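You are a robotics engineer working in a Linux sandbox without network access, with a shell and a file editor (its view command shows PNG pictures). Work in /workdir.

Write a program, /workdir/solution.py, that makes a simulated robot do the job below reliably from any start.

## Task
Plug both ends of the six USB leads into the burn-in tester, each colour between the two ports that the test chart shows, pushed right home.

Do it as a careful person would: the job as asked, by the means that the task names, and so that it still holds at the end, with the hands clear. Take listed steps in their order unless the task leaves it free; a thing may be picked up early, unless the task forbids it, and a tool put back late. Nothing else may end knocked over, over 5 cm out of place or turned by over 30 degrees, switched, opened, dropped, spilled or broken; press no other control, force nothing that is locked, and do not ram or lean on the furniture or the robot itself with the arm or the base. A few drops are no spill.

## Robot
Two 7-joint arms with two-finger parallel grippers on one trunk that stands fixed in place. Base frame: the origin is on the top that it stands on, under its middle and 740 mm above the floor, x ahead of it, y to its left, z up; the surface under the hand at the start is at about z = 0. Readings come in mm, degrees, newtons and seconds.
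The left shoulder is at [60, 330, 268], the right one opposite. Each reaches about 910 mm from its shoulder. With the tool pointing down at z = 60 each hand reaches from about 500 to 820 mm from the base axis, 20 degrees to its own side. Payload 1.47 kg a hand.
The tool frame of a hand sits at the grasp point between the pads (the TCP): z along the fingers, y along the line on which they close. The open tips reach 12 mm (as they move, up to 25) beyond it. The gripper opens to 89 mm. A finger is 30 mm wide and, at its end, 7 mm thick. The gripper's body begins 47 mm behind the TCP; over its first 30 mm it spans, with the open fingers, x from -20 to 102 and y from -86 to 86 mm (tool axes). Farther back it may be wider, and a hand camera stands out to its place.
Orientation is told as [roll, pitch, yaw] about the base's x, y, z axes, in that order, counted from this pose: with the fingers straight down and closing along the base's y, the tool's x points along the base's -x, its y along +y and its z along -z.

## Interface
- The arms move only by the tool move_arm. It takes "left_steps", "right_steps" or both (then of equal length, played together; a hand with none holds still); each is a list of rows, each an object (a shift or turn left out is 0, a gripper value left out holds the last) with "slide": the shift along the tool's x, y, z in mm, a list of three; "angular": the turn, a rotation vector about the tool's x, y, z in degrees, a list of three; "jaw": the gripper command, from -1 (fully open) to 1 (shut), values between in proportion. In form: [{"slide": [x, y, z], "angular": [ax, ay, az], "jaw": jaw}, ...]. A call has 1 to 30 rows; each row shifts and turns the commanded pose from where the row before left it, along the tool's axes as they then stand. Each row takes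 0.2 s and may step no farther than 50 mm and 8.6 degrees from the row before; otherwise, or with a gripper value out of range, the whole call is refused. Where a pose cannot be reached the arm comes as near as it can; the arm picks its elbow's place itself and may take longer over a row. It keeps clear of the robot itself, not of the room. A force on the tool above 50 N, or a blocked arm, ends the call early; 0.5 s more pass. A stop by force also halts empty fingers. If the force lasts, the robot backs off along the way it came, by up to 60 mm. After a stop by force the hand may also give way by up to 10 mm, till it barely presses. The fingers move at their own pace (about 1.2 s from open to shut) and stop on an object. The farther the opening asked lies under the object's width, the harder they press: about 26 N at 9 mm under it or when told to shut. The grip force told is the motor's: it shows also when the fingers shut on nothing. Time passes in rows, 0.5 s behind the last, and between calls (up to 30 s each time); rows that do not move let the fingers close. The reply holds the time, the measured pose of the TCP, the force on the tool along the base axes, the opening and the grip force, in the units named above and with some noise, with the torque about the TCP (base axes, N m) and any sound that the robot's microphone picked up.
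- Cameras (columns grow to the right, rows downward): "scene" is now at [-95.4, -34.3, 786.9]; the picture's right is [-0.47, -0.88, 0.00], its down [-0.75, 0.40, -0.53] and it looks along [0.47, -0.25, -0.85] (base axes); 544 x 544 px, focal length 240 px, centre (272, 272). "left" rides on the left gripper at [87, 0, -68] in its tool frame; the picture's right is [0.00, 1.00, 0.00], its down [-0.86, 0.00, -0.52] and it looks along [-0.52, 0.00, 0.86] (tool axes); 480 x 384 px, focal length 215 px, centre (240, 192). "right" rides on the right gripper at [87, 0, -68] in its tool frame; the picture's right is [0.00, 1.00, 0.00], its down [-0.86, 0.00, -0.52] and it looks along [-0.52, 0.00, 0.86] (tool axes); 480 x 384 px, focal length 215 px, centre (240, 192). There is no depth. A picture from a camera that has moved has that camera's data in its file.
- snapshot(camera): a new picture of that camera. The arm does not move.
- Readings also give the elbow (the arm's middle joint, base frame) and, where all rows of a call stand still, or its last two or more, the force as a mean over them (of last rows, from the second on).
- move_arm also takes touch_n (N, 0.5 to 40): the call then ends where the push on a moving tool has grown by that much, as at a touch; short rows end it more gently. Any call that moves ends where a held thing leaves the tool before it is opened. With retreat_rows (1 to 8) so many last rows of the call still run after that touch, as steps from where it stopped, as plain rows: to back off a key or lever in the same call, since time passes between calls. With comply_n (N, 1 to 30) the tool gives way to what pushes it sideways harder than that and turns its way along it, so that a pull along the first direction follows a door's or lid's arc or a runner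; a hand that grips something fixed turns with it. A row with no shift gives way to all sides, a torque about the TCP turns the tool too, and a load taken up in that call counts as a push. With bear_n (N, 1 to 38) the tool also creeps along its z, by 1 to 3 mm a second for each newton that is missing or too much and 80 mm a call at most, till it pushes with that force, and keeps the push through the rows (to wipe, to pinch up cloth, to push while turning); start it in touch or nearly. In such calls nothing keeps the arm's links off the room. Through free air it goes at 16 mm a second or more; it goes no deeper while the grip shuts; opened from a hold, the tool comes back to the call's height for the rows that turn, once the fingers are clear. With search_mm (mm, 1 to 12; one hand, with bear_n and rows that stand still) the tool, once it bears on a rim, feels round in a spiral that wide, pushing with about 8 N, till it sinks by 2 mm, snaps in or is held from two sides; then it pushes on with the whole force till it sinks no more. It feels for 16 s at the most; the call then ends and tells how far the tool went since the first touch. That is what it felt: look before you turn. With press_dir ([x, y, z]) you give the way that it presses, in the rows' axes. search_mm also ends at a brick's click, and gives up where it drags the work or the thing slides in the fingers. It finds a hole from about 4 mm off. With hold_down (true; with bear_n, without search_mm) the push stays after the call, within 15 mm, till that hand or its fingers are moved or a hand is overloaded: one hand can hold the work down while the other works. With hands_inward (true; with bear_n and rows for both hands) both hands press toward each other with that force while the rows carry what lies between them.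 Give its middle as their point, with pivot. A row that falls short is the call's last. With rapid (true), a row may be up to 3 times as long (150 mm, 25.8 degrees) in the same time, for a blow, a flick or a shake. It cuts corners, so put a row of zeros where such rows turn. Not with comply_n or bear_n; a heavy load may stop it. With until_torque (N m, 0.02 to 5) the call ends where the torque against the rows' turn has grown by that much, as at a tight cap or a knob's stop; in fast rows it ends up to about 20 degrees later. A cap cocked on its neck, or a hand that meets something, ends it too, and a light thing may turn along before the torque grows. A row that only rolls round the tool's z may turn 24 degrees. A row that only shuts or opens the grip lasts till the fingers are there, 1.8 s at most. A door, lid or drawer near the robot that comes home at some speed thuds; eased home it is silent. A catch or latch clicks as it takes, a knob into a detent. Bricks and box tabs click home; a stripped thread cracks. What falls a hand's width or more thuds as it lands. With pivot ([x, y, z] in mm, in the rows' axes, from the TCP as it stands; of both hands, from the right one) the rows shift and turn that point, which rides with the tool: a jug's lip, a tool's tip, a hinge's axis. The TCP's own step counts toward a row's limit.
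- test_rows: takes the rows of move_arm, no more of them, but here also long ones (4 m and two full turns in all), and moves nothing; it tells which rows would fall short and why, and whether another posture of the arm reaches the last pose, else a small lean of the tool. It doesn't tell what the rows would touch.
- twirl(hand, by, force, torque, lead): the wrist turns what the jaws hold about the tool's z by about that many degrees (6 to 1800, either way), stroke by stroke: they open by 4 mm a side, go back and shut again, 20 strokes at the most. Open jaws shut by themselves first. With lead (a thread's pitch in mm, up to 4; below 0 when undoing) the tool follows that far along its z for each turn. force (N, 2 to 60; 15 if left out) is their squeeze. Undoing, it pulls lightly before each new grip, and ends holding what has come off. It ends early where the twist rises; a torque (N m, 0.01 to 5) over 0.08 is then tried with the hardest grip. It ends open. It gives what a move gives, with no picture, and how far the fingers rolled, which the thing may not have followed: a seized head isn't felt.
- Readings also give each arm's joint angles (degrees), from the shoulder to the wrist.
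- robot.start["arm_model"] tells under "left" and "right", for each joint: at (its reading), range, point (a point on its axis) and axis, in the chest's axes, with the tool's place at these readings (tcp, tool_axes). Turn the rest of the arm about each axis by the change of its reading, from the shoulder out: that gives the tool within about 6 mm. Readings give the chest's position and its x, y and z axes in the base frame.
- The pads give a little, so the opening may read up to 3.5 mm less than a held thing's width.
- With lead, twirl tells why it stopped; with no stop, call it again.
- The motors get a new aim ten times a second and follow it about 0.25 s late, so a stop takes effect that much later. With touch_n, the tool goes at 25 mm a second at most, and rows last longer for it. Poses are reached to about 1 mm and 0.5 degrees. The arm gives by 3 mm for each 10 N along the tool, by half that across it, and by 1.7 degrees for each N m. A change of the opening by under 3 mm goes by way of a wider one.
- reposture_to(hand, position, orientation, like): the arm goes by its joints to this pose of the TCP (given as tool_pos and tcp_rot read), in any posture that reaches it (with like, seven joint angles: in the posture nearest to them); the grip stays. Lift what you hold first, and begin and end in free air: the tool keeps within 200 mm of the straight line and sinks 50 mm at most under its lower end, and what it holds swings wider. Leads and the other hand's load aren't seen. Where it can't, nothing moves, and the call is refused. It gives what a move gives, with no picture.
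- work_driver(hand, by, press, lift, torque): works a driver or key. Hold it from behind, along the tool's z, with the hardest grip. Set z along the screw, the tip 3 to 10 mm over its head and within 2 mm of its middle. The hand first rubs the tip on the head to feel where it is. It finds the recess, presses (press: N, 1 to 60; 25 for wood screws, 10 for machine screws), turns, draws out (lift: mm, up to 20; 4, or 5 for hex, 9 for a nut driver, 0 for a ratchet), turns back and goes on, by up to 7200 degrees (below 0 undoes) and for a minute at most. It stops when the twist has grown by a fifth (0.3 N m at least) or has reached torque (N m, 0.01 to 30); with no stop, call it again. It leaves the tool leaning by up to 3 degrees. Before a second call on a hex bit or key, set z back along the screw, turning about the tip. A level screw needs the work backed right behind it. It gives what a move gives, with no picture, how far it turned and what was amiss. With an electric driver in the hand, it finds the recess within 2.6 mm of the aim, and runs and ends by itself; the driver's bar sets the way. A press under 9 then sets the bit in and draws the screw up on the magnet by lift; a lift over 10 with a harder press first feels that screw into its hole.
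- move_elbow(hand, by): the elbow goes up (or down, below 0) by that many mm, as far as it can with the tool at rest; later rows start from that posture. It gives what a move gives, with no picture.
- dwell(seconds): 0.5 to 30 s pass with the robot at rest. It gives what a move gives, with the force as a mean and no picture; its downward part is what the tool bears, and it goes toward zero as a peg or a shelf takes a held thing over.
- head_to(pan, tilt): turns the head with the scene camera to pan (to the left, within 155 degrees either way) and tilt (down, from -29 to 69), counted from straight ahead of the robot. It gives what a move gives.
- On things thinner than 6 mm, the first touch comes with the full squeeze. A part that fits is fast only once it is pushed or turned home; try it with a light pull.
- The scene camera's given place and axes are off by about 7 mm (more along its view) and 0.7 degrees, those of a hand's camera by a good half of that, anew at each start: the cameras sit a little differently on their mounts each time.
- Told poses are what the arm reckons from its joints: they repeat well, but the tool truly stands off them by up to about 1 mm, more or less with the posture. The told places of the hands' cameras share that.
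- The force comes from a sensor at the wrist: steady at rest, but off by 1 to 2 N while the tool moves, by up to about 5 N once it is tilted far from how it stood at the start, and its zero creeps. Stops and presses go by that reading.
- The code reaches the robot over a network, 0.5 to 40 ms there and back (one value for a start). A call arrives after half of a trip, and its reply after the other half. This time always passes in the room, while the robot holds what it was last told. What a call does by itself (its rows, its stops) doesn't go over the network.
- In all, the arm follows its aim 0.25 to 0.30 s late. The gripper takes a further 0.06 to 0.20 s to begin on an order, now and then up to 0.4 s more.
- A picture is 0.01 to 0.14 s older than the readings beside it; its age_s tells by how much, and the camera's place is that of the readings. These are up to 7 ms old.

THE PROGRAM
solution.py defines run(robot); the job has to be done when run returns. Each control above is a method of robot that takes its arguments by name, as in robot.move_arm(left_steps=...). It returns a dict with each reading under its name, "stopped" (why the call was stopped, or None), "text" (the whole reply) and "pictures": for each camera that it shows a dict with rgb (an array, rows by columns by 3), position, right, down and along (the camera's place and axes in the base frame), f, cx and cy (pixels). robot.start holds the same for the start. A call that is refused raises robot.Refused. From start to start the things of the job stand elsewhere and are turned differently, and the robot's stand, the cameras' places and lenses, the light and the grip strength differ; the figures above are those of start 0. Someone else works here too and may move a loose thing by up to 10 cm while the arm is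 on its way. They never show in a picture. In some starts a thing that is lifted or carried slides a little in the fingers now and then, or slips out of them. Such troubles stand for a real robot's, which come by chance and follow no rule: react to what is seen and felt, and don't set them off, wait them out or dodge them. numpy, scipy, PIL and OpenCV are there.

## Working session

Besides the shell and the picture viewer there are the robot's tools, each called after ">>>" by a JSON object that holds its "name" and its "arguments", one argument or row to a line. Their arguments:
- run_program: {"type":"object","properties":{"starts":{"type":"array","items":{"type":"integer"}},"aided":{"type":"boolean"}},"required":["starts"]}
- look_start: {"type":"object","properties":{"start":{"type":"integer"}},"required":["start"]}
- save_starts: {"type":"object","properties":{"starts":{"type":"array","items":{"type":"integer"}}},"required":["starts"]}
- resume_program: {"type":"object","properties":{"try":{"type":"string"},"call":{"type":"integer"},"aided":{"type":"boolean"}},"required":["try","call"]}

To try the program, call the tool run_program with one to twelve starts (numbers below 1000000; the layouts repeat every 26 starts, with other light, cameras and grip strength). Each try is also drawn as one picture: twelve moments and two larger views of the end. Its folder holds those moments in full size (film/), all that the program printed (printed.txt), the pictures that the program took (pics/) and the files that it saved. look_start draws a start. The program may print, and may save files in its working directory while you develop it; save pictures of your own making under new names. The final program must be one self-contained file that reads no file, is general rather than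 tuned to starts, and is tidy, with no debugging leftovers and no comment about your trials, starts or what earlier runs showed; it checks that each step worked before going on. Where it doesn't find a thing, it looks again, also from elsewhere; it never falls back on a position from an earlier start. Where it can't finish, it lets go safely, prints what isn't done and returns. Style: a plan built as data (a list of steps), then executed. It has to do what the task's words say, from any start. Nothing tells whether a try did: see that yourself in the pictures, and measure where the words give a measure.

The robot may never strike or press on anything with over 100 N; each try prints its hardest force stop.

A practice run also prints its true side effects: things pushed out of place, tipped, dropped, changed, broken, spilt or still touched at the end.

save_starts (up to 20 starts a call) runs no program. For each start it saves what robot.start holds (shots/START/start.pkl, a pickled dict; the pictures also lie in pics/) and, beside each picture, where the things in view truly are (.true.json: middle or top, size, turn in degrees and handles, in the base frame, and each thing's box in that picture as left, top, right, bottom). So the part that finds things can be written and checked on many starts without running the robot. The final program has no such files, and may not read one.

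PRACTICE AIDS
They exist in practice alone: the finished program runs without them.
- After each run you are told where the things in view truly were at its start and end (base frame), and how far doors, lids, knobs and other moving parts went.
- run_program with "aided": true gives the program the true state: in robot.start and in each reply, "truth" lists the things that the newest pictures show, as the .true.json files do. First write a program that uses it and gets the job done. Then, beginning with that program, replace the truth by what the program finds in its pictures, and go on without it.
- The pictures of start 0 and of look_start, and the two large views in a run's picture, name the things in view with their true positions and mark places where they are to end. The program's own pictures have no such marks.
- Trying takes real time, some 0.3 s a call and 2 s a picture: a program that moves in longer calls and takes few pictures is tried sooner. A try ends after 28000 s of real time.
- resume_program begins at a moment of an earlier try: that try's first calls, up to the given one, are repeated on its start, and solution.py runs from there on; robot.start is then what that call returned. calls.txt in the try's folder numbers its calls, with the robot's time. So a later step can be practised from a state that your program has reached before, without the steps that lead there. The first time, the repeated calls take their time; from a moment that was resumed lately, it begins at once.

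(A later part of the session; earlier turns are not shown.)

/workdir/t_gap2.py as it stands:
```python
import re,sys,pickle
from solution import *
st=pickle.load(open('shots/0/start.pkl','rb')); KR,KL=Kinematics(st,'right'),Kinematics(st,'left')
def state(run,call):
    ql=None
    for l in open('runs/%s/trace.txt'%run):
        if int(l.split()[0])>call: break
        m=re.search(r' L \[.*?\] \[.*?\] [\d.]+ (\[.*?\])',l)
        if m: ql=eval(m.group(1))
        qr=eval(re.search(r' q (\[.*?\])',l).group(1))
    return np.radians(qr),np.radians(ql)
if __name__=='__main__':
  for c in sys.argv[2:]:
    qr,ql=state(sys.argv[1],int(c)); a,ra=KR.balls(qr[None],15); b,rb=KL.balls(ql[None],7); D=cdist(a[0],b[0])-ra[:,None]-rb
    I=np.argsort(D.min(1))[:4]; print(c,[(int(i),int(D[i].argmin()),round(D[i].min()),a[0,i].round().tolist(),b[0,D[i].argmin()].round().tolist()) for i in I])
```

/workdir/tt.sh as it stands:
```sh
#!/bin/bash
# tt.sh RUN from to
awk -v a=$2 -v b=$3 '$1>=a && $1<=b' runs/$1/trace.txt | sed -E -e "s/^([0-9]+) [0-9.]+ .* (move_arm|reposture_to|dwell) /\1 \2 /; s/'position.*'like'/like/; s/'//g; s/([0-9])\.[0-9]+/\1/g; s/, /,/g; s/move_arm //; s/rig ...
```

>>> {"name": "run_program", "arguments": {
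  "starts": [275,279,262,265,266,273,276,271,282,261,264,278]
}}

```text
start 275: the program ran to its end; ended at 1989 s after 1160 calls; force stops 0; side effects: none; picture: runs/047_start275/film.png
truly, at the start (base frame, mm): red usb lead middle [250.0, -293.0, 2.0]; red wide plug middle [384.0, -342.0, 4.0], turned -110.0 degrees; red slim plug middle [119.0, -245.0, 4.0], turned -110.0 degrees; yellow usb lead middle [145.0, -553.0, 3.0]; yellow wide plug middle [284.0, -541.0, 5.0], turned -75.0 degrees; yellow slim plug middle [7.0, -539.0, 4.0], turned -95.0 degrees; green usb lead middle [218.0, -54.0, 2.0]; green wide plug middle [356.0, -90.0, 4.0], turned -105.0 degrees; blue usb lead middle [265.0, -572.0, 3.0]; blue wide plug middle [404.0, -596.0, 4.0], turned -102.0 degrees; blue slim plug middle [134.0, -592.0, 4.0], turned -62.0 degrees; white usb lead middle [252.0, -213.0, 2.0]; white wide plug middle [388.0, -253.0, 4.0], turned -105.0 degrees; white slim plug middle [118.0, -173.0, 4.0], turned -106.0 degrees; black usb lead middle [214.0, -458.0, 2.0]; black wide plug middle [348.0, -505.0, 4.0], turned -109.0 degrees
truly, at the end (base frame, mm): red usb lead middle [286.0, -287.0, 127.0]; red wide plug middle [288.0, -234.0, 57.0], turned -85.0 degrees; red slim plug middle [244.0, -313.0, 58.0], turned -87.0 degrees; yellow usb lead middle [285.0, -251.0, 123.0]; yellow wide plug middle [290.0, -272.0, 57.0], turned -87.0 degrees; yellow slim plug middle [240.0, -237.0, 58.0], turned -88.0 degrees; green usb lead middle [299.0, -355.0, 113.0]; green wide plug middle [292.0, -310.0, 57.0], turned -85.0 degrees; green slim plug middle [249.0, -389.0, 58.0], turned -85.0 degrees; blue usb lead middle [286.0, -305.0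, 125.0]; blue wide plug middle [295.0, -348.0, 57.0], turned -88.0 degrees; blue slim plug middle [242.0, -275.0, 58.0], turned -88.0 degrees; white usb lead middle [278.0, -411.0, 135.0]; white wide plug middle [297.0, -386.0, 57.0], turned -87.0 degrees; white slim plug middle [251.0, -427.0, 58.0], turned -85.0 degrees; black usb lead middle [288.0, -366.0, 125.0]
black lead: bring the slim plug within reach: the arm fell short of its way 82
black lead: bring the slim plug within reach: the arm fell short of its way 138
  STOP 808 move_arm stopped in row 8 (left hand): the arm was blocked (forearm on the other arm); the commanded pose is now the measured one [256.9, -587.1, 41.2] [-11, 3, -36, 149, -12, 41, -44] [-0.1, 0.0, -0.5]
  STOP 819 move_arm stopped in row 2 (right hand): the arm was blocked (upper arm on the other arm); the commanded pose is now the measured one [257.1, -591.2, 41.3] [-12, 3, -36, 148, -12, 41, -44] [-0.4, -0.3, -0.5]
  STOP 832 move_arm stopped in row 8 (left hand): the arm was blocked (hand on the other arm); the commanded pose is now the measured one [249.6, -609.4, 41.0] [-14, 5, -37, 146, -10, 41, -48] [-0.2, 0.0, -0.7]
  REPOSTURE off [-14. -44.   3. 160.   7. -26. -94.] [  38.  -45.  -20.  152.   57.  -46. -155.]
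  REPOSTURE off [ 40. -67. -32. 108. -32. 100. -11.] [  3. -48. -30. 110.  -4.  89. -38.]
  STOP 1307 move_arm stopped in row 5 (left hand): the arm was blocked (arm near the other arm); the commanded pose is now the measured one [372.2, -490.5, 256.7] [5, -7, -18, 120, -21, 91, -36] [0.2, 0.1, -1.4]
white lead: take the hanging wide plug: the arm was stopped (stopped in row 5 (left hand): the arm was blocked (arm near the other 776
black lead: bring the slim plug within reach: the arm has no room for it 937
black lead: get the tester out of the way: the hands lost the tester 995

start 279: the program ran to its end; ended at 2692 s after 1540 calls; force stops 0; side effects: none; picture: runs/047_start279/film.png
truly, at the start (base frame, mm): red usb lead middle [319.0, -332.0, 2.0]; red wide plug middle [462.0, -333.0, 5.0], turned -90.0 degrees; red slim plug middle [180.0, -332.0, 4.0], turned -90.0 degrees; yellow usb lead middle [390.0, -614.0, 2.0]; yellow wide plug middle [532.0, -606.0, 4.0], turned -87.0 degrees; yellow slim plug middle [251.0, -621.0, 4.0], turned -87.0 degrees; green usb lead middle [272.0, -210.0, 3.0]; green wide plug middle [414.0, -207.0, 5.0], turned -90.0 degrees; green slim plug middle [132.0, -215.0, 4.0], turned -88.0 degrees; blue usb lead middle [281.0, -593.0, 2.0]; blue wide plug middle [423.0, -579.0, 4.0], turned -84.0 degrees; blue slim plug middle [143.0, -606.0, 4.0], turned -84.0 degrees; white usb lead middle [318.0, -223.0, 2.0]; white wide plug middle [447.0, -161.0, 4.0], turned -65.0 degrees; white slim plug middle [192.0, -282.0, 4.0], turned -65.0 degrees; black usb lead middle [345.0, -448.0, 2.0]
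truly, at the end (base frame, mm): red usb lead middle [375.0, -357.0, 131.0]; red wide plug middle [382.0, -311.0, 57.0], turned -87.0 degrees; red slim plug middle [338.0, -390.0, 58.0], turned -85.0 degrees; yellow usb lead middle [315.0, -382.0, 93.0]; yellow wide plug middle [384.0, -349.0, 57.0], turned -87.0 degrees; yellow slim plug middle [267.0, -392.0, 10.0], turned -11.0 degrees; green usb lead middle [365.0, -400.0, 114.0]; green wide plug middle [386.0, -387.0, 57.0], turned 93.0 degrees; green slim plug middle [343.0, -466.0, 58.0], turned 94.0 degrees; blue usb lead middle [379.0, -388.0, 130.0]; blue wide plug middle [389.0, -425.0, 57.0], turned -88.0 degrees; white usb lead middle [399.0, -496.0, 69.0]; white wide plug middle [391.0, -463.0, 57.0], turned -86.0 degrees; white slim plug middle [345.0, -504.0, 59.0], turned -89.0 degrees; black usb lead middle [377.0, -432.0, 90.0]; black wide plug middle [393.0, -501.0, 57.0], turned 93.0 degrees
green lead: pick it up: the arm has no room for it 143
green lead: push the slim plug home: the slim plug turned in the fingers 283
white lead: push the wide plug home: the wide plug does not go in 388
  STOP 1031 move_arm stopped in row 1 (right hand): the arm was blocked (hand on something outside); the commanded pose is now the measured one [315.7, -306.3, 75.7] [49, -77, -73, 182, -93, 66, 58] [-0.4, -1.3, 1.0]
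yellow lead: push the slim plug home: the slim plug turned in the fingers 548
yellow lead: unplug it: the fingers missed the wide plug 564
black lead: get the tester out of the way: the hand met something beside the tester 594
black lead: get the tester out of the way: the hand met something beside the tester 629
red lead: get the tester out of the way: there is no place for the tester 660
red lead: get the tester out of the way: there is no place for the tester 691
red lead: pick it up: the arm has no room for it 1025
yellow lead: get the tester out of the way: the lead is not to be seen 1218
yellow lead: get the tester out of the way: the lead is not to be seen 1249
yellow lead: get the tester out of the way: the lead is not to be seen 1280
yellow lead: get the tester out of the way: the lead is not to be seen 1311
yellow lead: get the tester out of the way: the lead is not to be seen 1342
yellow lead: get the tester out of the way: the lead is not to be seen 1372
yellow lead: get the tester out of the way: the lead is not to be seen 1402
yellow lead: get the tester out of the way: the lead is not to be seen 1432
yellow lead: get the tester out of the way: the lead is not to be seen 1462
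yellow lead: get the tester out of the way: the lead is not to be seen 1492
Not done: the yellow lead is not plugged in at both ends.

start 262: the program ran to its end; ended at 1391 s after 826 calls; force stops 0; side effects: none; picture: runs/047_start262/film.png
truly, at the start (base frame, mm): red usb lead middle [384.0, -17.0, 2.0]; red wide plug middle [526.0, -16.0, 4.0], turned -89.0 degrees; red slim plug middle [244.0, -18.0, 4.0], turned -89.0 degrees; yellow usb lead middle [302.0, -399.0, 2.0]; yellow wide plug middle [441.0, -421.0, 4.0], turned -95.0 degrees; yellow slim plug middle [166.0, -366.0, 4.0], turned -101.0 degrees; green usb lead middle [389.0, 91.0, 2.0]; green wide plug middle [531.0, 98.0, 4.0], turned -87.0 degrees; green slim plug middle [250.0, 83.0, 4.0], turned -87.0 degrees; blue usb lead middle [377.0, -440.0, 2.0]; blue wide plug middle [519.0, -437.0, 4.0], turned -89.0 degrees; white usb lead middle [285.0, -40.0, 4.0]; white wide plug middle [406.0, 31.0, 4.0], turned -55.0 degrees; white slim plug middle [152.0, -79.0, 4.0], turned -82.0 degrees; black usb lead middle [358.0, -391.0, 4.0]; black wide plug middle [499.0, -374.0, 4.0], turned -84.0 degrees
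truly, at the end (base frame, mm): red usb lead middle [444.0, -140.0, 91.0]; red wide plug middle [458.0, -112.0, 57.0], turned 76.0 degrees; red slim plug middle [393.0, -174.0, 58.0], turned -102.0 degrees; yellow usb lead middle [439.0, -135.0, 134.0]; yellow wide plug middle [449.0, -149.0, 57.0], turned -104.0 degrees; yellow slim plug middle [411.0, -100.0, 58.0], turned -105.0 degrees; green usb lead middle [418.0, -221.0, 132.0]; green wide plug middle [440.0, -186.0, 57.0], turned -102.0 degrees; green slim plug middle [374.0, -248.0, 58.0], turned -102.0 degrees; blue usb lead middle [436.0, -181.0, 128.0]; blue wide plug middle [431.0, -223.0, 57.0], turned -105.0 degrees; blue slim plug middle [402.0, -137.0, 58.0], turned -105.0 degrees; white usb lead middle [408.0, -287.0, 131.0]; white wide plug middle [421.0, -260.0, 57.0], turned -103.0 degrees; white slim plug middle [365.0, -285.0, 58.0], turned -103.0 degrees; black usb lead middle [423.0, -239.0, 94.0]
blue lead: pick it up: the arm has no room for it 549
blue lead: pick it up: the arm has no room for it 580

start 265: the program ran to its end; ended at 1200 s after 695 calls; force stops 0; side effects: none; picture: runs/047_start265/film.png
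truly, at the start (base frame, mm): red usb lead middle [388.0, -238.0, 2.0]; red wide plug middle [527.0, -266.0, 4.0], turned -101.0 degrees; red slim plug middle [251.0, -210.0, 4.0], turned -102.0 degrees; yellow usb lead middle [273.0, -535.0, 2.0]; yellow wide plug middle [413.0, -543.0, 4.0], turned -85.0 degrees; green usb lead middle [297.0, -108.0, 2.0]; green wide plug middle [439.0, -102.0, 4.0], turned -88.0 degrees; green slim plug middle [158.0, -114.0, 4.0], turned -88.0 degrees; blue usb lead middle [398.0, -608.0, 2.0]; blue wide plug middle [540.0, -604.0, 4.0], turned -88.0 degrees; blue slim plug middle [258.0, -612.0, 4.0], turned -88.0 degrees; white usb lead middle [286.0, -173.0, 2.0]; white wide plug middle [425.0, -139.0, 4.0], turned -76.0 degrees; white slim plug middle [151.0, -206.0, 4.0], turned -76.0 degrees; black usb lead middle [359.0, -521.0, 3.0]; black wide plug middle [499.0, -497.0, 4.0], turned -81.0 degrees
truly, at the end (base frame, mm): red usb lead middle [407.0, -286.0, 126.0]; red wide plug middle [396.0, -235.0, 57.0], turned -74.0 degrees; red slim plug middle [370.0, -321.0, 58.0], turned -74.0 degrees; yellow usb lead middle [387.0, -248.0, 133.0]; yellow wide plug middle [406.0, -272.0, 57.0], turned -77.0 degrees; yellow slim plug middle [349.0, -248.0, 58.0], turned -75.0 degrees; green usb lead middle [427.0, -363.0, 87.0]; green wide plug middle [416.0, -309.0, 57.0], turned -74.0 degrees; green slim plug middle [390.0, -394.0, 58.0], turned -72.0 degrees; blue usb lead middle [408.0, -299.0, 126.0]; blue wide plug middle [426.0, -345.0, 57.0], turned -76.0 degrees; blue slim plug middle [359.0, -284.0, 58.0], turned -76.0 degrees; white usb lead middle [424.0, -402.0, 134.0]; white wide plug middle [436.0, -382.0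, 57.0], turned -74.0 degrees; white slim plug middle [399.0, -431.0, 58.0], turned -73.0 degrees; black usb lead middle [427.0, -373.0, 127.0]

start 266: the program ran to its end; ended at 1149 s after 676 calls; force stops 0; side effects: none; picture: runs/047_start266/film.png
truly, at the start (base frame, mm): red usb lead middle [308.0, -240.0, 2.0]; red wide plug middle [450.0, -248.0, 4.0], turned -93.0 degrees; red slim plug middle [168.0, -234.0, 4.0], turned -93.0 degrees; yellow usb lead middle [265.0, -567.0, 2.0]; yellow wide plug middle [407.0, -579.0, 4.0], turned -95.0 degrees; yellow slim plug middle [126.0, -556.0, 4.0], turned -95.0 degrees; green usb lead middle [209.0, -134.0, 2.0]; green wide plug middle [350.0, -153.0, 4.0], turned -98.0 degrees; blue usb lead middle [233.0, -689.0, 2.0]; blue wide plug middle [375.0, -675.0, 4.0], turned -84.0 degrees; blue slim plug middle [94.0, -703.0, 4.0], turned -84.0 degrees; white usb lead middle [398.0, -180.0, 2.0]; white wide plug middle [540.0, -171.0, 4.0], turned -86.0 degrees; white slim plug middle [259.0, -189.0, 4.0], turned -87.0 degrees; black usb lead middle [296.0, -524.0, 2.0]; black wide plug middle [438.0, -525.0, 4.0], turned -90.0 degrees
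truly, at the end (base frame, mm): red usb lead middle [305.0, -339.0, 74.0]; red wide plug middle [314.0, -275.0, 57.0], turned -88.0 degrees; red slim plug middle [269.0, -353.0, 58.0], turned -91.0 degrees; yellow usb lead middle [307.0, -289.0, 132.0]; yellow wide plug middle [316.0, -313.0, 57.0], turned -89.0 degrees; yellow slim plug middle [266.0, -276.0, 58.0], turned -88.0 degrees; green usb lead middle [314.0, -406.0, 84.0]; green wide plug middle [317.0, -351.0, 57.0], turned -87.0 degrees; green slim plug middle [272.0, -428.0, 58.0], turned -87.0 degrees; blue usb lead middle [312.0, -342.0, 127.0]; blue wide plug middle [318.0, -389.0, 57.0], turned -89.0 degrees; blue slim plug middle [268.0, -314.0, 58.0], turned -89.0 degrees; white usb lead middle [310.0, -451.0, 133.0]; white wide plug middle [320.0, -427.0, 57.0], turned -87.0 degrees; white slim plug middle [273.0, -467.0, 58.0], turned -87.0 degrees; black usb lead middle [304.0, -398.0, 85.0]

start 273: the program ran to its end; ended at 1257 s after 703 calls; force stops 0; side effects: none; picture: runs/047_start273/film.png
truly, at the start (base frame, mm): red usb lead middle [314.0, -233.0, 2.0]; red wide plug middle [454.0, -203.0, 4.0], turned -78.0 degrees; yellow usb lead middle [287.0, -485.0, 3.0]; yellow wide plug middle [427.0, -504.0, 4.0], turned -94.0 degrees; green usb lead middle [270.0, -15.0, 2.0]; green wide plug middle [410.0, -41.0, 4.0], turned -101.0 degrees; green slim plug middle [133.0, 11.0, 4.0], turned -101.0 degrees; blue usb lead middle [435.0, -559.0, 2.0]; blue wide plug middle [577.0, -548.0, 4.0], turned -86.0 degrees; blue slim plug middle [296.0, -570.0, 4.0], turned -86.0 degrees; white usb lead middle [384.0, -62.0, 2.0]; white wide plug middle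 [518.0, -13.0, 4.0], turned -70.0 degrees; black usb lead middle [316.0, -495.0, 2.0]; black wide plug middle [453.0, -456.0, 4.0], turned -81.0 degrees; small round bulb middle [465.0, 49.0, 44.0], turned -90.0 degrees; plug-in lamp holder middle [395.0, 49.0, 39.0], turned -90.0 degrees
truly, at the end (base frame, mm): red usb lead middle [345.0, -245.0, 127.0]; red wide plug middle [339.0, -194.0, 57.0], turned -80.0 degrees; red slim plug middle [306.0, -278.0, 58.0], turned -79.0 degrees; yellow usb lead middle [333.0, -211.0, 132.0]; yellow wide plug middle [346.0, -231.0, 57.0], turned -81.0 degrees; yellow slim plug middle [291.0, -202.0, 58.0], turned -81.0 degrees; green usb lead middle [347.0, -309.0, 133.0]; green wide plug middle [353.0, -268.0, 57.0], turned -79.0 degrees; green slim plug middle [320.0, -352.0, 58.0], turned -77.0 degrees; blue usb lead middle [348.0, -260.0, 126.0]; blue wide plug middle [361.0, -306.0, 57.0], turned -81.0 degrees; blue slim plug middle [299.0, -240.0, 58.0], turned -80.0 degrees; white usb lead middle [362.0, -367.0, 133.0]; white wide plug middle [368.0, -343.0, 57.0], turned -78.0 degrees; white slim plug middle [327.0, -390.0, 58.0], turned -78.0 degrees; black usb lead middle [358.0, -322.0, 124.0]

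start 276: the program ran to its end; ended at 1085 s after 620 calls; force stops 0; side effects: none; picture: runs/047_start276/film.png
truly, at the start (base frame, mm): red usb lead middle [295.0, -128.0, 2.0]; red wide plug middle [436.0, -111.0, 4.0], turned -83.0 degrees; yellow usb lead middle [301.0, -517.0, 2.0]; yellow wide plug middle [443.0, -535.0, 4.0], turned -97.0 degrees; green usb lead middle [444.0, -8.0, 2.0]; green wide plug middle [579.0, 36.0, 4.0], turned -69.0 degrees; green slim plug middle [309.0, -43.0, 4.0], turned -74.0 degrees; blue usb lead middle [419.0, -559.0, 2.0]; blue wide plug middle [561.0, -575.0, 4.0], turned -96.0 degrees; white usb lead middle [355.0, -70.0, 2.0]; white wide plug middle [497.0, -59.0, 4.0], turned -85.0 degrees; white slim plug middle [216.0, -82.0, 4.0], turned -85.0 degrees; black usb lead middle [318.0, -374.0, 2.0]; black wide plug middle [454.0, -332.0, 4.0], turned -73.0 degrees; test chart middle [666.0, -328.0, 133.0], turned -91.0 degrees; burn-in tester middle [322.0, -290.0, 26.0], turned -105.0 degrees
truly, at the end (base frame, mm): red usb lead middle [353.0, -243.0, 130.0]; red wide plug middle [371.0, -204.0, 57.0], turned -106.0 degrees; red slim plug middle [303.0, -264.0, 58.0], turned -104.0 degrees; yellow usb lead middle [366.0, -208.0, 127.0]; yellow wide plug middle [360.0, -241.0, 57.0], turned -105.0 degrees; yellow slim plug middle [324.0, -191.0, 58.0], turned -106.0 degrees; green usb lead middle [328.0, -310.0, 131.0]; green wide plug middle [350.0, -277.0, 57.0], turned -105.0 degrees; green slim plug middle [282.0, -337.0, 58.0], turned -105.0 degrees; blue usb lead middle [341.0, -274.0, 131.0]; blue wide plug middle [339.0, -314.0, 57.0], turned -105.0 degrees; blue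 slim plug middle [314.0, -227.0, 58.0], turned -107.0 degrees; white usb lead middle [318.0, -367.0, 130.0]; white wide plug middle [328.0, -350.0, 57.0], turned -105.0 degrees; white slim plug middle [271.0, -373.0, 58.0], turned -105.0 degrees; black usb lead middle [312.0, -343.0, 133.0]

start 271: the program ran to its end; ended at 1203 s after 699 calls; force stops 0; side effects: none; picture: runs/047_start271/film.png
truly, at the start (base frame, mm): red usb lead middle [384.0, -83.0, 2.0]; red wide plug middle [527.0, -83.0, 4.0], turned -90.0 degrees; red slim plug middle [245.0, -83.0, 4.0], turned -89.0 degrees; yellow usb lead middle [437.0, -478.0, 2.0]; yellow wide plug middle [580.0, -478.0, 4.0], turned -90.0 degrees; yellow slim plug middle [298.0, -478.0, 4.0], turned -90.0 degrees; green usb lead middle [398.0, 34.0, 2.0]; green wide plug middle [541.0, 34.0, 4.0], turned -90.0 degrees; green slim plug middle [259.0, 33.0, 4.0], turned -90.0 degrees; blue usb lead middle [343.0, -505.0, 2.0]; blue wide plug middle [485.0, -509.0, 4.0], turned -92.0 degrees; blue slim plug middle [203.0, -501.0, 4.0], turned -92.0 degrees; white usb lead middle [263.0, -113.0, 4.0]; white wide plug middle [359.0, -18.0, 4.0], turned -30.0 degrees; white slim plug middle [133.0, -150.0, 4.0], turned -90.0 degrees; black usb lead middle [389.0, -421.0, 2.0]
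truly, at the end (base frame, mm): red usb lead middle [436.0, -199.0, 131.0]; red wide plug middle [461.0, -163.0, 57.0], turned -113.0 degrees; red slim plug middle [387.0, -214.0, 58.0], turned -112.0 degrees; yellow usb lead middle [452.0, -173.0, 130.0]; yellow wide plug middle [446.0, -198.0, 57.0], turned -114.0 degrees; yellow slim plug middle [417.0, -144.0, 58.0], turned -114.0 degrees; green usb lead middle [407.0, -267.0, 131.0]; green wide plug middle [431.0, -233.0, 57.0], turned -114.0 degrees; green slim plug middle [357.0, -284.0, 58.0], turned -114.0 degrees; blue usb lead middle [420.0, -226.0, 132.0]; blue wide plug middle [416.0, -268.0, 57.0], turned -115.0 degrees; blue slim plug middle [402.0, -179.0, 58.0], turned -115.0 degrees; white usb lead middle [383.0, -320.0, 133.0]; white wide plug middle [402.0, -303.0, 57.0], turned -113.0 degrees; white slim plug middle [342.0, -319.0, 58.0], turned -112.0 degrees; black usb lead middle [396.0, -280.0, 84.0]

start 282: the program ran to its end; ended at 1263 s after 751 calls; force stops 0; side effects: none; picture: runs/047_start282/film.png
truly, at the start (base frame, mm): red usb lead middle [251.0, -225.0, 2.0]; red wide plug middle [392.0, -207.0, 4.0], turned -83.0 degrees; red slim plug middle [113.0, -243.0, 4.0], turned -83.0 degrees; yellow usb lead middle [269.0, -546.0, 2.0]; yellow wide plug middle [398.0, -605.0, 4.0], turned -114.0 degrees; yellow slim plug middle [142.0, -489.0, 4.0], turned -114.0 degrees; green usb lead middle [333.0, -114.0, 2.0]; green wide plug middle [473.0, -137.0, 4.0], turned -99.0 degrees; green slim plug middle [195.0, -92.0, 4.0], turned -99.0 degrees; blue usb lead middle [307.0, -691.0, 2.0]; blue wide plug middle [449.0, -701.0, 4.0], turned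 -94.0 degrees; blue slim plug middle [168.0, -681.0, 4.0], turned -94.0 degrees; white usb lead middle [385.0, -184.0, 2.0]; white wide plug middle [525.0, -210.0, 4.0], turned -100.0 degrees; white slim plug middle [248.0, -159.0, 4.0], turned -100.0 degrees; black usb lead middle [244.0, -593.0, 4.0]
truly, at the end (base frame, mm): red usb lead middle [374.0, -355.0, 128.0]; red wide plug middle [406.0, -325.0, 57.0], turned -119.0 degrees; red slim plug middle [326.0, -366.0, 58.0], turned -120.0 degrees; yellow usb lead middle [381.0, -352.0, 126.0]; yellow wide plug middle [387.0, -358.0, 57.0], turned -121.0 degrees; yellow slim plug middle [364.0, -300.0, 58.0], turned -122.0 degrees; green usb lead middle [340.0, -431.0, 102.0]; green wide plug middle [368.0, -390.0, 57.0], turned -119.0 degrees; green slim plug middle [288.0, -432.0, 58.0], turned -119.0 degrees; blue usb lead middle [363.0, -381.0, 131.0]; blue wide plug middle [348.0, -423.0, 57.0], turned -120.0 degrees; blue slim plug middle [345.0, -334.0, 58.0], turned -121.0 degrees; white usb lead middle [315.0, -478.0, 128.0]; white wide plug middle [329.0, -456.0, 57.0], turned -118.0 degrees; white slim plug middle [268.0, -465.0, 58.0], turned -120.0 degrees; black usb lead middle [326.0, -435.0, 103.0]

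start 261: the program ran to its end; ended at 1039 s after 598 calls; force stops 0; side effects: none; picture: runs/047_start261/film.png
truly, at the start (base frame, mm): red usb lead middle [320.0, -153.0, 2.0]; red wide plug middle [460.0, -132.0, 4.0], turned -81.0 degrees; red slim plug middle [182.0, -174.0, 4.0], turned -81.0 degrees; yellow usb lead middle [454.0, -509.0, 2.0]; yellow wide plug middle [594.0, -532.0, 4.0], turned -100.0 degrees; yellow slim plug middle [316.0, -492.0, 4.0], turned -94.0 degrees; green usb lead middle [286.0, -75.0, 2.0]; green wide plug middle [424.0, -41.0, 4.0], turned -76.0 degrees; green slim plug middle [151.0, -109.0, 4.0], turned -76.0 degrees; blue usb lead middle [445.0, -587.0, 2.0]; blue wide plug middle [587.0, -573.0, 4.0], turned -84.0 degrees; blue slim plug middle [306.0, -601.0, 4.0], turned -84.0 degrees; white usb lead middle [397.0, -109.0, 2.0]; white wide plug middle [539.0, -106.0, 4.0], turned -89.0 degrees; white slim plug middle [257.0, -112.0, 4.0], turned -89.0 degrees; black usb lead middle [376.0, -457.0, 2.0]
truly, at the end (base frame, mm): red usb lead middle [341.0, -246.0, 129.0]; red wide plug middle [323.0, -204.0, 57.0], turned -56.0 degrees; red slim plug middle [322.0, -294.0, 58.0], turned -56.0 degrees; yellow usb lead middle [328.0, -219.0, 130.0]; yellow wide plug middle [343.0, -236.0, 57.0], turned -57.0 degrees; yellow slim plug middle [282.0, -229.0, 58.0], turned -59.0 degrees; green usb lead middle [372.0, -311.0, 134.0]; green wide plug middle [363.0, -268.0, 57.0], turned -57.0 degrees; green slim plug middle [362.0, -358.0, 58.0], turned -57.0 degrees; blue usb lead middle [354.0, -270.0, 131.0]; blue wide plug middle [383.0, -300.0, 57.0], turned -58.0 degrees; blue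 slim plug middle [302.0, -261.0, 58.0], turned -58.0 degrees; white usb lead middle [402.0, -358.0, 135.0]; white wide plug middle [403.0, -333.0, 57.0], turned -57.0 degrees; white slim plug middle [382.0, -391.0, 58.0], turned -57.0 degrees; black usb lead middle [379.0, -320.0, 98.0]

start 264: the program ran to its end; ended at 2413 s after 1479 calls; force stops 0; side effects: lt tester was pushed out of place; picture: runs/047_start264/film.png
truly, at the start (base frame, mm): red usb lead middle [269.0, -394.0, 2.0]; red wide plug middle [408.0, -364.0, 4.0], turned -78.0 degrees; red slim plug middle [133.0, -424.0, 4.0], turned -78.0 degrees; yellow usb lead middle [227.0, -697.0, 3.0]; yellow wide plug middle [369.0, -682.0, 4.0], turned -86.0 degrees; yellow slim plug middle [89.0, -717.0, 4.0], turned -82.0 degrees; green usb lead middle [220.0, -172.0, 2.0]; green wide plug middle [363.0, -174.0, 4.0], turned -91.0 degrees; green slim plug middle [81.0, -171.0, 4.0], turned -91.0 degrees; blue usb lead middle [189.0, -693.0, 2.0]; blue wide plug middle [320.0, -746.0, 4.0], turned -108.0 degrees; blue slim plug middle [59.0, -647.0, 4.0], turned -100.0 degrees; white usb lead middle [178.0, -242.0, 2.0]; white wide plug middle [320.0, -235.0, 4.0], turned -87.0 degrees; white slim plug middle [38.0, -250.0, 4.0], turned -87.0 degrees; black usb lead middle [284.0, -563.0, 2.0]
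truly, at the end (base frame, mm): red usb lead middle [233.0, -311.0, 3.0]; red wide plug middle [342.0, -342.0, 4.0], turned -135.0 degrees; red slim plug middle [153.0, -371.0, 6.0], turned -89.0 degrees; yellow usb lead middle [452.0, -468.0, 132.0]; yellow wide plug middle [463.0, -493.0, 57.0], turned -88.0 degrees; yellow slim plug middle [413.0, -457.0, 58.0], turned -88.0 degrees; green usb lead middle [462.0, -584.0, 124.0]; green wide plug middle [465.0, -531.0, 57.0], turned -87.0 degrees; green slim plug middle [420.0, -609.0, 58.0], turned -87.0 degrees; blue usb lead middle [488.0, -521.0, 106.0]; blue wide plug middle [508.0, -568.0, 25.0], turned -81.0 degrees; blue slim plug middle [415.0, -495.0, 60.0], turned -88.0 degrees; white usb lead middle [434.0, -616.0, 113.0]; white wide plug middle [468.0, -607.0, 57.0], turned -86.0 degrees; white slim plug middle [422.0, -647.0, 58.0], turned -87.0 degrees; black usb lead middle [470.0, -579.0, 113.0]
.  24.]
  STOP 1533 move_arm stopped in row 8 (left hand): the arm was blocked (hand on something outside); the commanded pose is now the measured one [298.4, -690.4, 42.9] [-42, 19, -10, 126, -9, 48, -47] [0.0, -0.3, 0.0]
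red lead: bring the slim plug within reach: the arm fell short of its way 937
red lead: bring the slim plug within reach: the arm fell short of its way 988
  REPOSTURE off [ 96. -85. -12. 105. -61. 132.  23.] [ 37. -61. -31. 111. -24.  92. -13.]
red lead: take the hanging wide plug: the arm has no room for it 1128
red lead: take the hanging wide plug: the arm has no room for it 1132
red lead: take the hanging wide plug: the arm has no room for it 1135
red lead: get the tester out of the way: there is no place for the tester 1178
red lead: get the tester out of the way: there is no place for the tester 1206
red lead: get the tester out of the way: there is no place for the tester 1233
red lead: get the tester out of the way: there is no place for the tester 1260
red lead: get the tester out of the way: there is no place for the tester 1287
red lead: get the tester out of the way: there is no place for the tester 1314
red lead: get the tester out of the way: there is no place for the tester 1341
put the tester back: the arm has no room for it 1350
put the tester back: the arm has no room for it 1356
put the tester back: the arm has no room for it 1362
put the tester back: the arm has no room for it 1368
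put the tester back: the arm has no room for it 1374
put the tester back: the arm has no room for it 1380
put the tester back: the arm has no room for it 1386
put the tester back: the arm has no room for it 1392
put the tester back: the arm has no room for it 1398
put the tester back: the arm has no room for it 1404
put the tester back: the arm has no room for it 1410
put the tester back: the arm has no room for it 1416
put the tester back: the arm has no room for it 1422
put the tester back: the arm has no room for it 1428
put the tester back: the arm has no room for it 1434
put the tester back: the arm has no room for it 1440
put the tester back: the arm has no room for it 1447
put the tester back: the arm has no room for it 1453
put the tester back: the arm has no room for it 1459
put the tester back: the arm has no room for it 1465
put the tester back: the arm has no room for it 1471
put the tester back: the arm has no room for it 1477
Not done: the red lead is not plugged in at both ends.
Not done: the tester is not back in its place.

start 278: the program ran to its end; ended at 1685 s after 996 calls; force stops 0; side effects: none; picture: runs/047_start278/film.png
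truly, at the start (base frame, mm): red usb lead middle [254.0, -179.0, 2.0]; red wide plug middle [391.0, -139.0, 4.0], turned -74.0 degrees; yellow usb lead middle [246.0, -441.0, 2.0]; yellow wide plug middle [381.0, -486.0, 4.0], turned -108.0 degrees; green usb lead middle [264.0, -10.0, 2.0]; green wide plug middle [398.0, -56.0, 4.0], turned -109.0 degrees; green slim plug middle [132.0, 35.0, 4.0], turned -109.0 degrees; blue usb lead middle [268.0, -568.0, 2.0]; white usb lead middle [243.0, -97.0, 2.0]; white wide plug middle [386.0, -93.0, 4.0], turned -88.0 degrees; white slim plug middle [104.0, -102.0, 4.0], turned -88.0 degrees; black usb lead middle [328.0, -373.0, 2.0]; black wide plug middle [470.0, -382.0, 4.0], turned -94.0 degrees; black slim plug middle [189.0, -364.0, 4.0], turned -94.0 degrees; test chart middle [615.0, -311.0, 133.0], turned -90.0 degrees; burn-in tester middle [315.0, -314.0, 26.0], turned -79.0 degrees
truly, at the end (base frame, mm): red usb lead middle [334.0, -253.0, 106.0]; red wide plug middle [320.0, -215.0, 57.0], turned -78.0 degrees; red slim plug middle [288.0, -299.0, 58.0], turned -76.0 degrees; yellow usb lead middle [317.0, -224.0, 128.0]; yellow wide plug middle [328.0, -252.0, 57.0], turned -80.0 degrees; yellow slim plug middle [273.0, -224.0, 58.0], turned -80.0 degrees; green usb lead middle [340.0, -336.0, 120.0]; green wide plug middle [335.0, -289.0, 57.0], turned -79.0 degrees; green slim plug middle [302.0, -374.0, 58.0], turned -77.0 degrees; blue usb lead middle [326.0, -281.0, 128.0]; blue wide plug middle [342.0, -326.0, 57.0], turned -80.0 degrees; blue slim plug middle [280.0, -261.0, 58.0], turned -80.0 degrees; white usb lead middle [338.0, -385.0, 135.0]; white wide plug middle [350.0, -364.0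, 57.0], turned -79.0 degrees; white slim plug middle [309.0, -411.0, 58.0], turned -78.0 degrees; black usb lead middle [344.0, -354.0, 125.0]
red lead: pick it up: the arm has no room for it 268
white lead: pick it up: the arm has no room for it 418
```

```bash
cd /workdir && export OMP_NUM_THREADS=1 OPENBLAS_NUM_THREADS=1; n=$(grep -m1 "forearm on" runs/047_start275/trace.txt | cut -d' ' -f1); ./tt.sh 047_start275 $((n-11)) $((n+20)) 230 | sed -E 's/stopped in row//; s/; the comm.*//; s/the arm was blocked//' ; python t_gap2.py 047_start275 $((n-7)) $((n-1)) $n | sed 's/\.0//g'; grep -A12 -m1 "^slide" runs/047_start275/notes.txt | cut -c1-110
```

```text
472 RP {like: [58,-43,3,159,6,-26,-93]} -> [281,-477,40] [-4,-14,-173] q [-3,-6,-28,157,-11,43,-27] F [0,-0,-0] w 0 L [274,-34,510] [3,1,1] 0 [57,-44,4,160,4,-26,-91]   
473 {L30} -> [281,-477,40] [-4,-14,-173] q [-3,-6,-28,157,-11,43,-27] F [-0,-0,-0] w 0 L [303,-31,393] [0,0,1] 0 [41,-33,4,134,36,50,20]   
474 {L13} -> [281,-477,40] [-4,-14,-173] q [-3,-6,-28,157,-11,43,-28] F [-0,-0,-0] w 0 L [259,-175,98] [0,0,1] 0 [51,17,22,125,117,4,-41]   
475 {L7} -> [281,-477,40] [-4,-14,-173] q [-3,-6,-28,157,-11,43,-27] F [-0,-0,-0] w 0 L [259,-176,44] [0,0,1] 0 [59,24,11,122,134,9,-59]   
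476 {L4,R4} -> [280,-468,40] [-4,-14,-173] q [-2,-7,-28,158,-11,43,-26] F [-0,-0,-0] w 0 L [259,-185,45] [1,0,1] 0 [59,26,12,120,133,8,-58]   
477 {L12,R12,bear_n: 22,hands_inward: 1} -> [283,-462,41] [-3,-14,-173] q [-2,-8,-26,159,-13,43,-23] F [-0,-28,-4] w 0 L [261,-189,45] [-1,18,0] 0 [59,27,13,119,130,6,-55]   
478 {L14,R14,bear_n: 24,hands_inward: 1} -> [281,-466,40] [-3,-14,-173] q [-2,-7,-27,159,-12,42,-24] F [2,-22,-10] w 0 L [261,-193,59] [-0,25,-8] 0 [55,26,19,118,123,1,-47]   
479 {L8,R8,bear_n: 22,hands_inward: 1} -> [274,-492,40] [-4,-14,-173] q [-5,-6,-30,157,-13,42,-28] F [1,-20,-10] w 0 L [254,-219,60] [-1,23,-8] 0 [56,29,20,113,121,-2,-45]   
480 {L8,R8,bear_n: 22,hands_inward: 1} -> [269,-517,40] [-4,-14,-173] q [-7,-4,-32,155,-14,42,-32] F [1,-19,-9] w 0 L [249,-245,62] [-0,23,-8] 0 [56,33,24,108,117,-5,-42]   
481 {L8,R8,bear_n: 22,hands_inward: 1} -> [265,-543,41] [-3,-14,-173] q [-8,-2,-34,153,-14,42,-36] F [2,-20,-8] w 0 L [243,-271,61] [-0,24,-8] 0 [55,38,28,102,113,-10,-39]   
482 {L8,R8,bear_n: 22,hands_inward: 1} -> [259,-569,41] [-3,-14,-173] q [-10,1,-35,151,-13,41,-41] F [1,-18,-5] w 0 L [237,-297,63] [-0,25,-7] 0 [51,45,37,95,109,-17,-40]   
483 {L8,R8,bear_n: 22,hands_inward: 1} -> [256,-587,41] [-3,-14,-173] q [-11,3,-36,149,-12,41,-44] F [-0,0,-0] w 0 L [236,-313,62] [1,1,1] 0 [50,50,42,88,108,-22,-44]   8 (left hand):  (forearm on 
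484 {L4,R4} -> [256,-587,41] [-3,-14,-173] q [-11,3,-36,149,-12,41,-44] F [-0,0,-0] w 0 L [236,-313,62] [1,2,1] 0 [50,50,42,89,108,-22,-44]   {hardest press of base,trunk or arm so far: 60 N,stops so far: 1}
485 {L2,R2} -> [256,-592,41] [-3,-14,-173] q [-12,4,-36,148,-11,41,-45] F [-0,0,-0] w 0 L [236,-308,62] [0,0,1] 0 [50,48,40,91,108,-20,-42]   {hardest press of base,trunk or arm so far: 60 N,stops so far: 1}
486 {L3,R3} -> [258,-592,40] [-4,-14,-173] q [-12,5,-36,147,-10,42,-46] F [-0,-0,-0] w 0 L [236,-308,45] [0,0,1] 0 [66,43,18,95,113,-6,-35]   {hardest press of base,trunk or arm so far: 60 N,stops so far: 1}
487 {L12,R12,bear_n: 20,hands_inward: 1} -> [257,-586,40] [-3,-14,-173] q [-11,3,-36,149,-12,41,-43] F [-1,-19,-7] w 0 L [236,-312,44] [-2,19,0] 0 [58,46,28,94,105,-12,-32]   {hardest press of base,trunk or arm so far: 60 N,stops 
488 {L14,R14,bear_n: 22,hands_inward: 1} -> [257,-591,41] [-3,-14,-174] q [-12,3,-36,148,-12,41,-44] F [1,-17,-0] w 0 L [239,-318,58] [-1,22,-5] 0 [49,52,44,87,106,-23,-43]   {the left forearm leant on something,up to 39 N: ,harde
489 {L8,R8,bear_n: 20,hands_inward: 1} -> [257,-591,41] [-3,-14,-174] q [-12,3,-36,148,-12,41,-44] F [-0,-0,-0] w 0 L [240,-317,58] [1,1,1] 0 [48,53,45,87,106,-24,-44]   2 (right hand):  (upper arm
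490 {L4,R4} -> [257,-591,41] [-3,-14,-173] q [-12,3,-36,148,-12,41,-44] F [-0,0,-0] w 0 L [240,-317,57] [1,1,1] 0 [48,53,44,87,106,-24,-43]   {hardest press of base,trunk or arm so far: 60 N,stops so far: 2}
491 {L2,R2} -> [257,-597,41] [-3,-14,-173] q [-12,4,-36,147,-11,41,-45] F [-0,0,-0] w 0 L [239,-311,58] [0,0,1] 0 [49,50,43,90,105,-22,-41]   {hardest press of base,trunk or arm so far: 60 N,stops so far: 2}
492 {L3,R3} -> [258,-596,40] [-4,-14,-173] q [-12,5,-36,146,-10,42,-47] F [-0,-0,-0] w 0 L [237,-312,44] [0,0,1] 0 [71,42,11,96,109,-2,-28]   {hardest press of base,trunk or arm so far: 60 N,stops so far: 2}
493 {L12,R12,bear_n: 18,hands_inward: 1} -> [258,-591,40] [-3,-14,-173] q [-12,4,-36,148,-11,41,-44] F [-2,-17,-6] w 0 L [238,-317,44] [-1,16,1] 0 [67,43,16,96,98,-6,-19]   {hardest press of base,trunk or arm so far: 60 N,stops so
494 {L14,R14,bear_n: 20,hands_inward: 1} -> [257,-595,41] [-3,-14,-173] q [-12,4,-36,148,-11,41,-45] F [4,-19,-10] w 0 L [237,-322,54] [-0,21,-9] 0 [74,41,8,101,78,-1,6]   {hardest press of base,trunk or arm so far: 60 N,stops so 
495 {L8,R8,bear_n: 18,hands_inward: 1} -> [249,-609,41] [-3,-14,-173] q [-14,5,-37,146,-10,41,-48] F [-0,0,-0] w 0 L [243,-334,61] [-1,3,0] 0 [79,41,1,99,70,2,16]   8 (left hand):  (hand on the oth
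496 {L4,R4} -> [250,-609,41] [-3,-14,-173] q [-14,5,-37,146,-10,41,-48] F [-0,0,-0] w 0 L [246,-334,62] [-0,2,0] 0 [78,41,2,99,71,2,15]   {hardest press of base,trunk or arm so far: 60 N,stops so far: 3}
497 {L2,R2} -> [250,-615,41] [-3,-14,-173] q [-14,6,-37,145,-10,41,-49] F [-0,0,-0] w 0 L [245,-329,63] [0,0,1] 0 [77,40,4,100,73,0,13]   {hardest press of base,trunk or arm so far: 60 N,stops so far: 3}
498 {L4,R4} -> [257,-613,41] [-4,-15,-173] q [-14,8,-36,144,-8,43,-49] F [-0,0,-0] w 0 L [236,-330,45] [1,0,1] 0 [59,46,27,102,59,-12,14]   {hardest press of base,trunk or arm so far: 60 N,stops so far: 3}
499 {L12,R12,bear_n: 16,hands_inward: 1} -> [256,-609,41] [-3,-14,-173] q [-13,6,-36,145,-10,42,-47] F [-0,-16,-6] w 0 L [237,-334,44] [-1,15,1] 0 [62,45,22,101,60,-9,15]   {hardest press of base,trunk or arm so far: 60 N,stops so
500 {L14,R14,bear_n: 18,hands_inward: 1} -> [252,-610,43] [-3,-14,-174] q [-13,5,-37,146,-11,41,-47] F [6,-17,-6] w 0 L [229,-337,55] [-1,21,-9] 0 [71,42,12,101,60,-4,22]   {hardest press of base,trunk or arm so far: 60 N,stops so
501 {L10,R10,bear_n: 16,hands_inward: 1} -> [252,-610,42] [-3,-14,-173] q [-14,6,-37,146,-10,41,-48] F [2,-10,4] w 0 L [229,-336,50] [-2,25,-0] 0 [67,44,17,101,60,-7,19]   {hardest press of base,trunk or arm so far: 60 N,stops so 
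502 {L4,R4} -> [250,-610,39] [-4,-14,-173] q [-14,7,-37,145,-9,42,-49] F [0,-3,1] w 0 L [229,-336,51] [0,7,-1] 0 [64,44,21,101,60,-9,17]   {hardest press of base,trunk or arm so far: 60 N,stops so far: 3}
503 {L2,R2} -> [249,-615,38] [-4,-15,-173] q [-14,8,-37,145,-9,42,-50] F [-0,-0,-0] w 0 L [228,-333,55] [1,0,1] 0 [61,44,24,102,60,-11,16]   {hardest press of base,trunk or arm so far: 60 N,stops so far: 3}
476 [(2, 15, 118, [63, -245, 268], [161, -57, 252]), (3, 15, 142, [54, -245, 338], [161, -57, 252]), (1, 15, 164, [61, -295, 268], [161, -57, 252]), (4, 14, 192, [45, -275, 407], [169, -22, 321])]
482 [(2, 15, 12, [75, -246, 268], [128, -155, 256]), (3, 16, 30, [76, -247, 338], [170, -187, 285]), (1, 16, 54, [66, -296, 268], [170, -187, 285]), (4, 16, 84, [72, -276, 408], [170, -187, 285])]
483 [(2, 15, -10, [76, -247, 268], [127, -180, 265]), (3, 16, 16, [80, -247, 338], [171, -209, 293]), (1, 15, 37, [67, -296, 268], [127, -180, 265]), (4, 16, 66, [78, -278, 408], [171, -209, 293])]
slide [ -31. -149.    0.] [ True False] (42, 4, -15)
  [ 4. -5.] [0. 1.] [1. 4.] [-18.  28.] 1.2  
  [4. 3.] [14. -1.] [10. 10.] [-24.  23.] 2.5  
  [29. 28.] [15. -1.] [10. 10.] [-23.  20.] 2.4  
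  [54. 53.] [17. -1.] [10.  9.] [-23.  19.] 2.4  
  [80. 78.] [16. -0.] [9. 8.] [-24.  20.] 2.3  
  [105. 103.] [18. -0.] [8. 5.] [-25.  18.] 2.2  
  [121. 121.] [17. -0.] [-0. -0.] [-1. -0.] 2.5  stopped in row 8 (left hand): the arm was blocked (forearm o
  [ 4. -6.] [-0.  0.] [1. 6.] [-19.  19.] 1.3  
  [5. 4.] [14.  1.] [ 6. -0.] [-22.  17.] 2.2  
  [4. 4.] [14.  1.] [-1. -0.] [-0.  0.] 2.4  stopped in row 2 (right hand): the arm was blocked (upper ar
  [ 5. -5.] [0. 0.] [-0.  6.] [-16.  17.] 0.8  
  [5. 4.] [10.  1.] [10. 10.] [-20.  19.] 2.1  
```

```bash
cd /workdir && export OMP_NUM_THREADS=1 OPENBLAS_NUM_THREADS=1 && head -12 runs/047_start264/printed.txt | cut -c1-170; grep -n " pop\|thud" runs/047_start264/trace.txt | cut -c1-150; sed -n '/^slide/,/^slid /p' runs/047_start264/notes.txt | cut -c1-100; grep "^red" runs/047_start264/notes.txt | cut -c1-120
```

```text
black lead: pick it up: the lead is caught 90
white lead: push the wide plug home: the wide plug does not go in 238
  REPOSTURE off [ 75. -62. -30. 110. -64.  92.  37.] [ 46. -49. -28. 113. -41.  71.  24.]
  STOP 1533 move_arm stopped in row 8 (left hand): the arm was blocked (hand on something outside); the commanded pose is now the measured one [298.4, -690.4, 42.9] [-42,
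red lead: bring the slim plug within reach: the arm fell short of its way 937
red lead: bring the slim plug within reach: the arm fell short of its way 988
  REPOSTURE off [ 96. -85. -12. 105. -61. 132.  23.] [ 37. -61. -31. 111. -24.  92. -13.]
red lead: take the hanging wide plug: the arm has no room for it 1128
red lead: take the hanging wide plug: the arm has no room for it 1132
red lead: take the hanging wide plug: the arm has no room for it 1135
red lead: get the tester out of the way: there is no place for the tester 1178
red lead: get the tester out of the way: there is no place for the tester 1206
959:1105 1888.9 red lead: give it to the left hand reposture_to {'position': [602.9, -501.3, 449.2], 'orientation': [73.5, 25.0, -119.0], 'like': [52.
slide [59. 60.  0.] [False  True] (20, 20, -15)
  [ 2. -3.] [0. 1.] [-3.  4.] [-25.  19.] 1.7  
  [-5. -7.] [-2. 15.] [5. 9.] [-22.  26.] 2.6  
  [-23. -24.] [-2. 14.] [5. 8.] [-22.  25.] 2.5  
  [-42. -43.] [-0. 15.] [6. 9.] [-20.  24.] 2.4  
  [-58. -59.] [-0. 15.] [3. 9.] [-21.  24.] 2.1  
  [-57. -57.] [1. 4.] [3. 1.] [-18.  25.] 1.9  
slid [ 1.2  4.3 -0.6] 1
slide [   3. -165.    0.] [ True False] (27, 4, -15)
  [ 2. -5.] [-2.  2.] [0. 2.] [-20.  24.] 1.5  
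  [4. 3.] [10. -2.] [11. 12.] [-24.  23.] 3.0  
  [30. 28.] [16. -0.] [10.  9.] [-24.  20.] 2.8  
  [55. 54.] [16.  0.] [8. 3.] [-26.  18.] 2.9  
  [81. 80.] [17.  0.] [9. 6.] [-27.  19.] 3.0  
  [107. 106.] [16. -0.] [8. 4.] [-27.  18.] 2.9  
  [134. 133.] [19. -0.] [8. 4.] [-27.  19.] 2.8  
  [158. 158.] [9. 0.] [-1.  0.] [-0.  0.] 3.6  stopped in row 8 (left hand): the arm was blocked (ha
  [ 4. -2.] [-1.  1.] [-2.  9.] [-21.  19.] 1.0  
  [5. 5.] [1. 1.] [6. 4.] [-26.  18.] 3.2  
  [5. 5.] [1. 1.] [6. 2.] [-26.  18.] 3.2  
slid [-1.8 -0.5 -1.3] 1
red drag 12.5 [ 139. -422.   30.] [-0.4 -0.1 -0.9] [  20. -120.    0.] -> [ 158. -542.    4.] call 1041
red lying 0.74 0.4 None [0. 0. 1.]
red hang 0.73 None [-0. 26. -6.] 77
```

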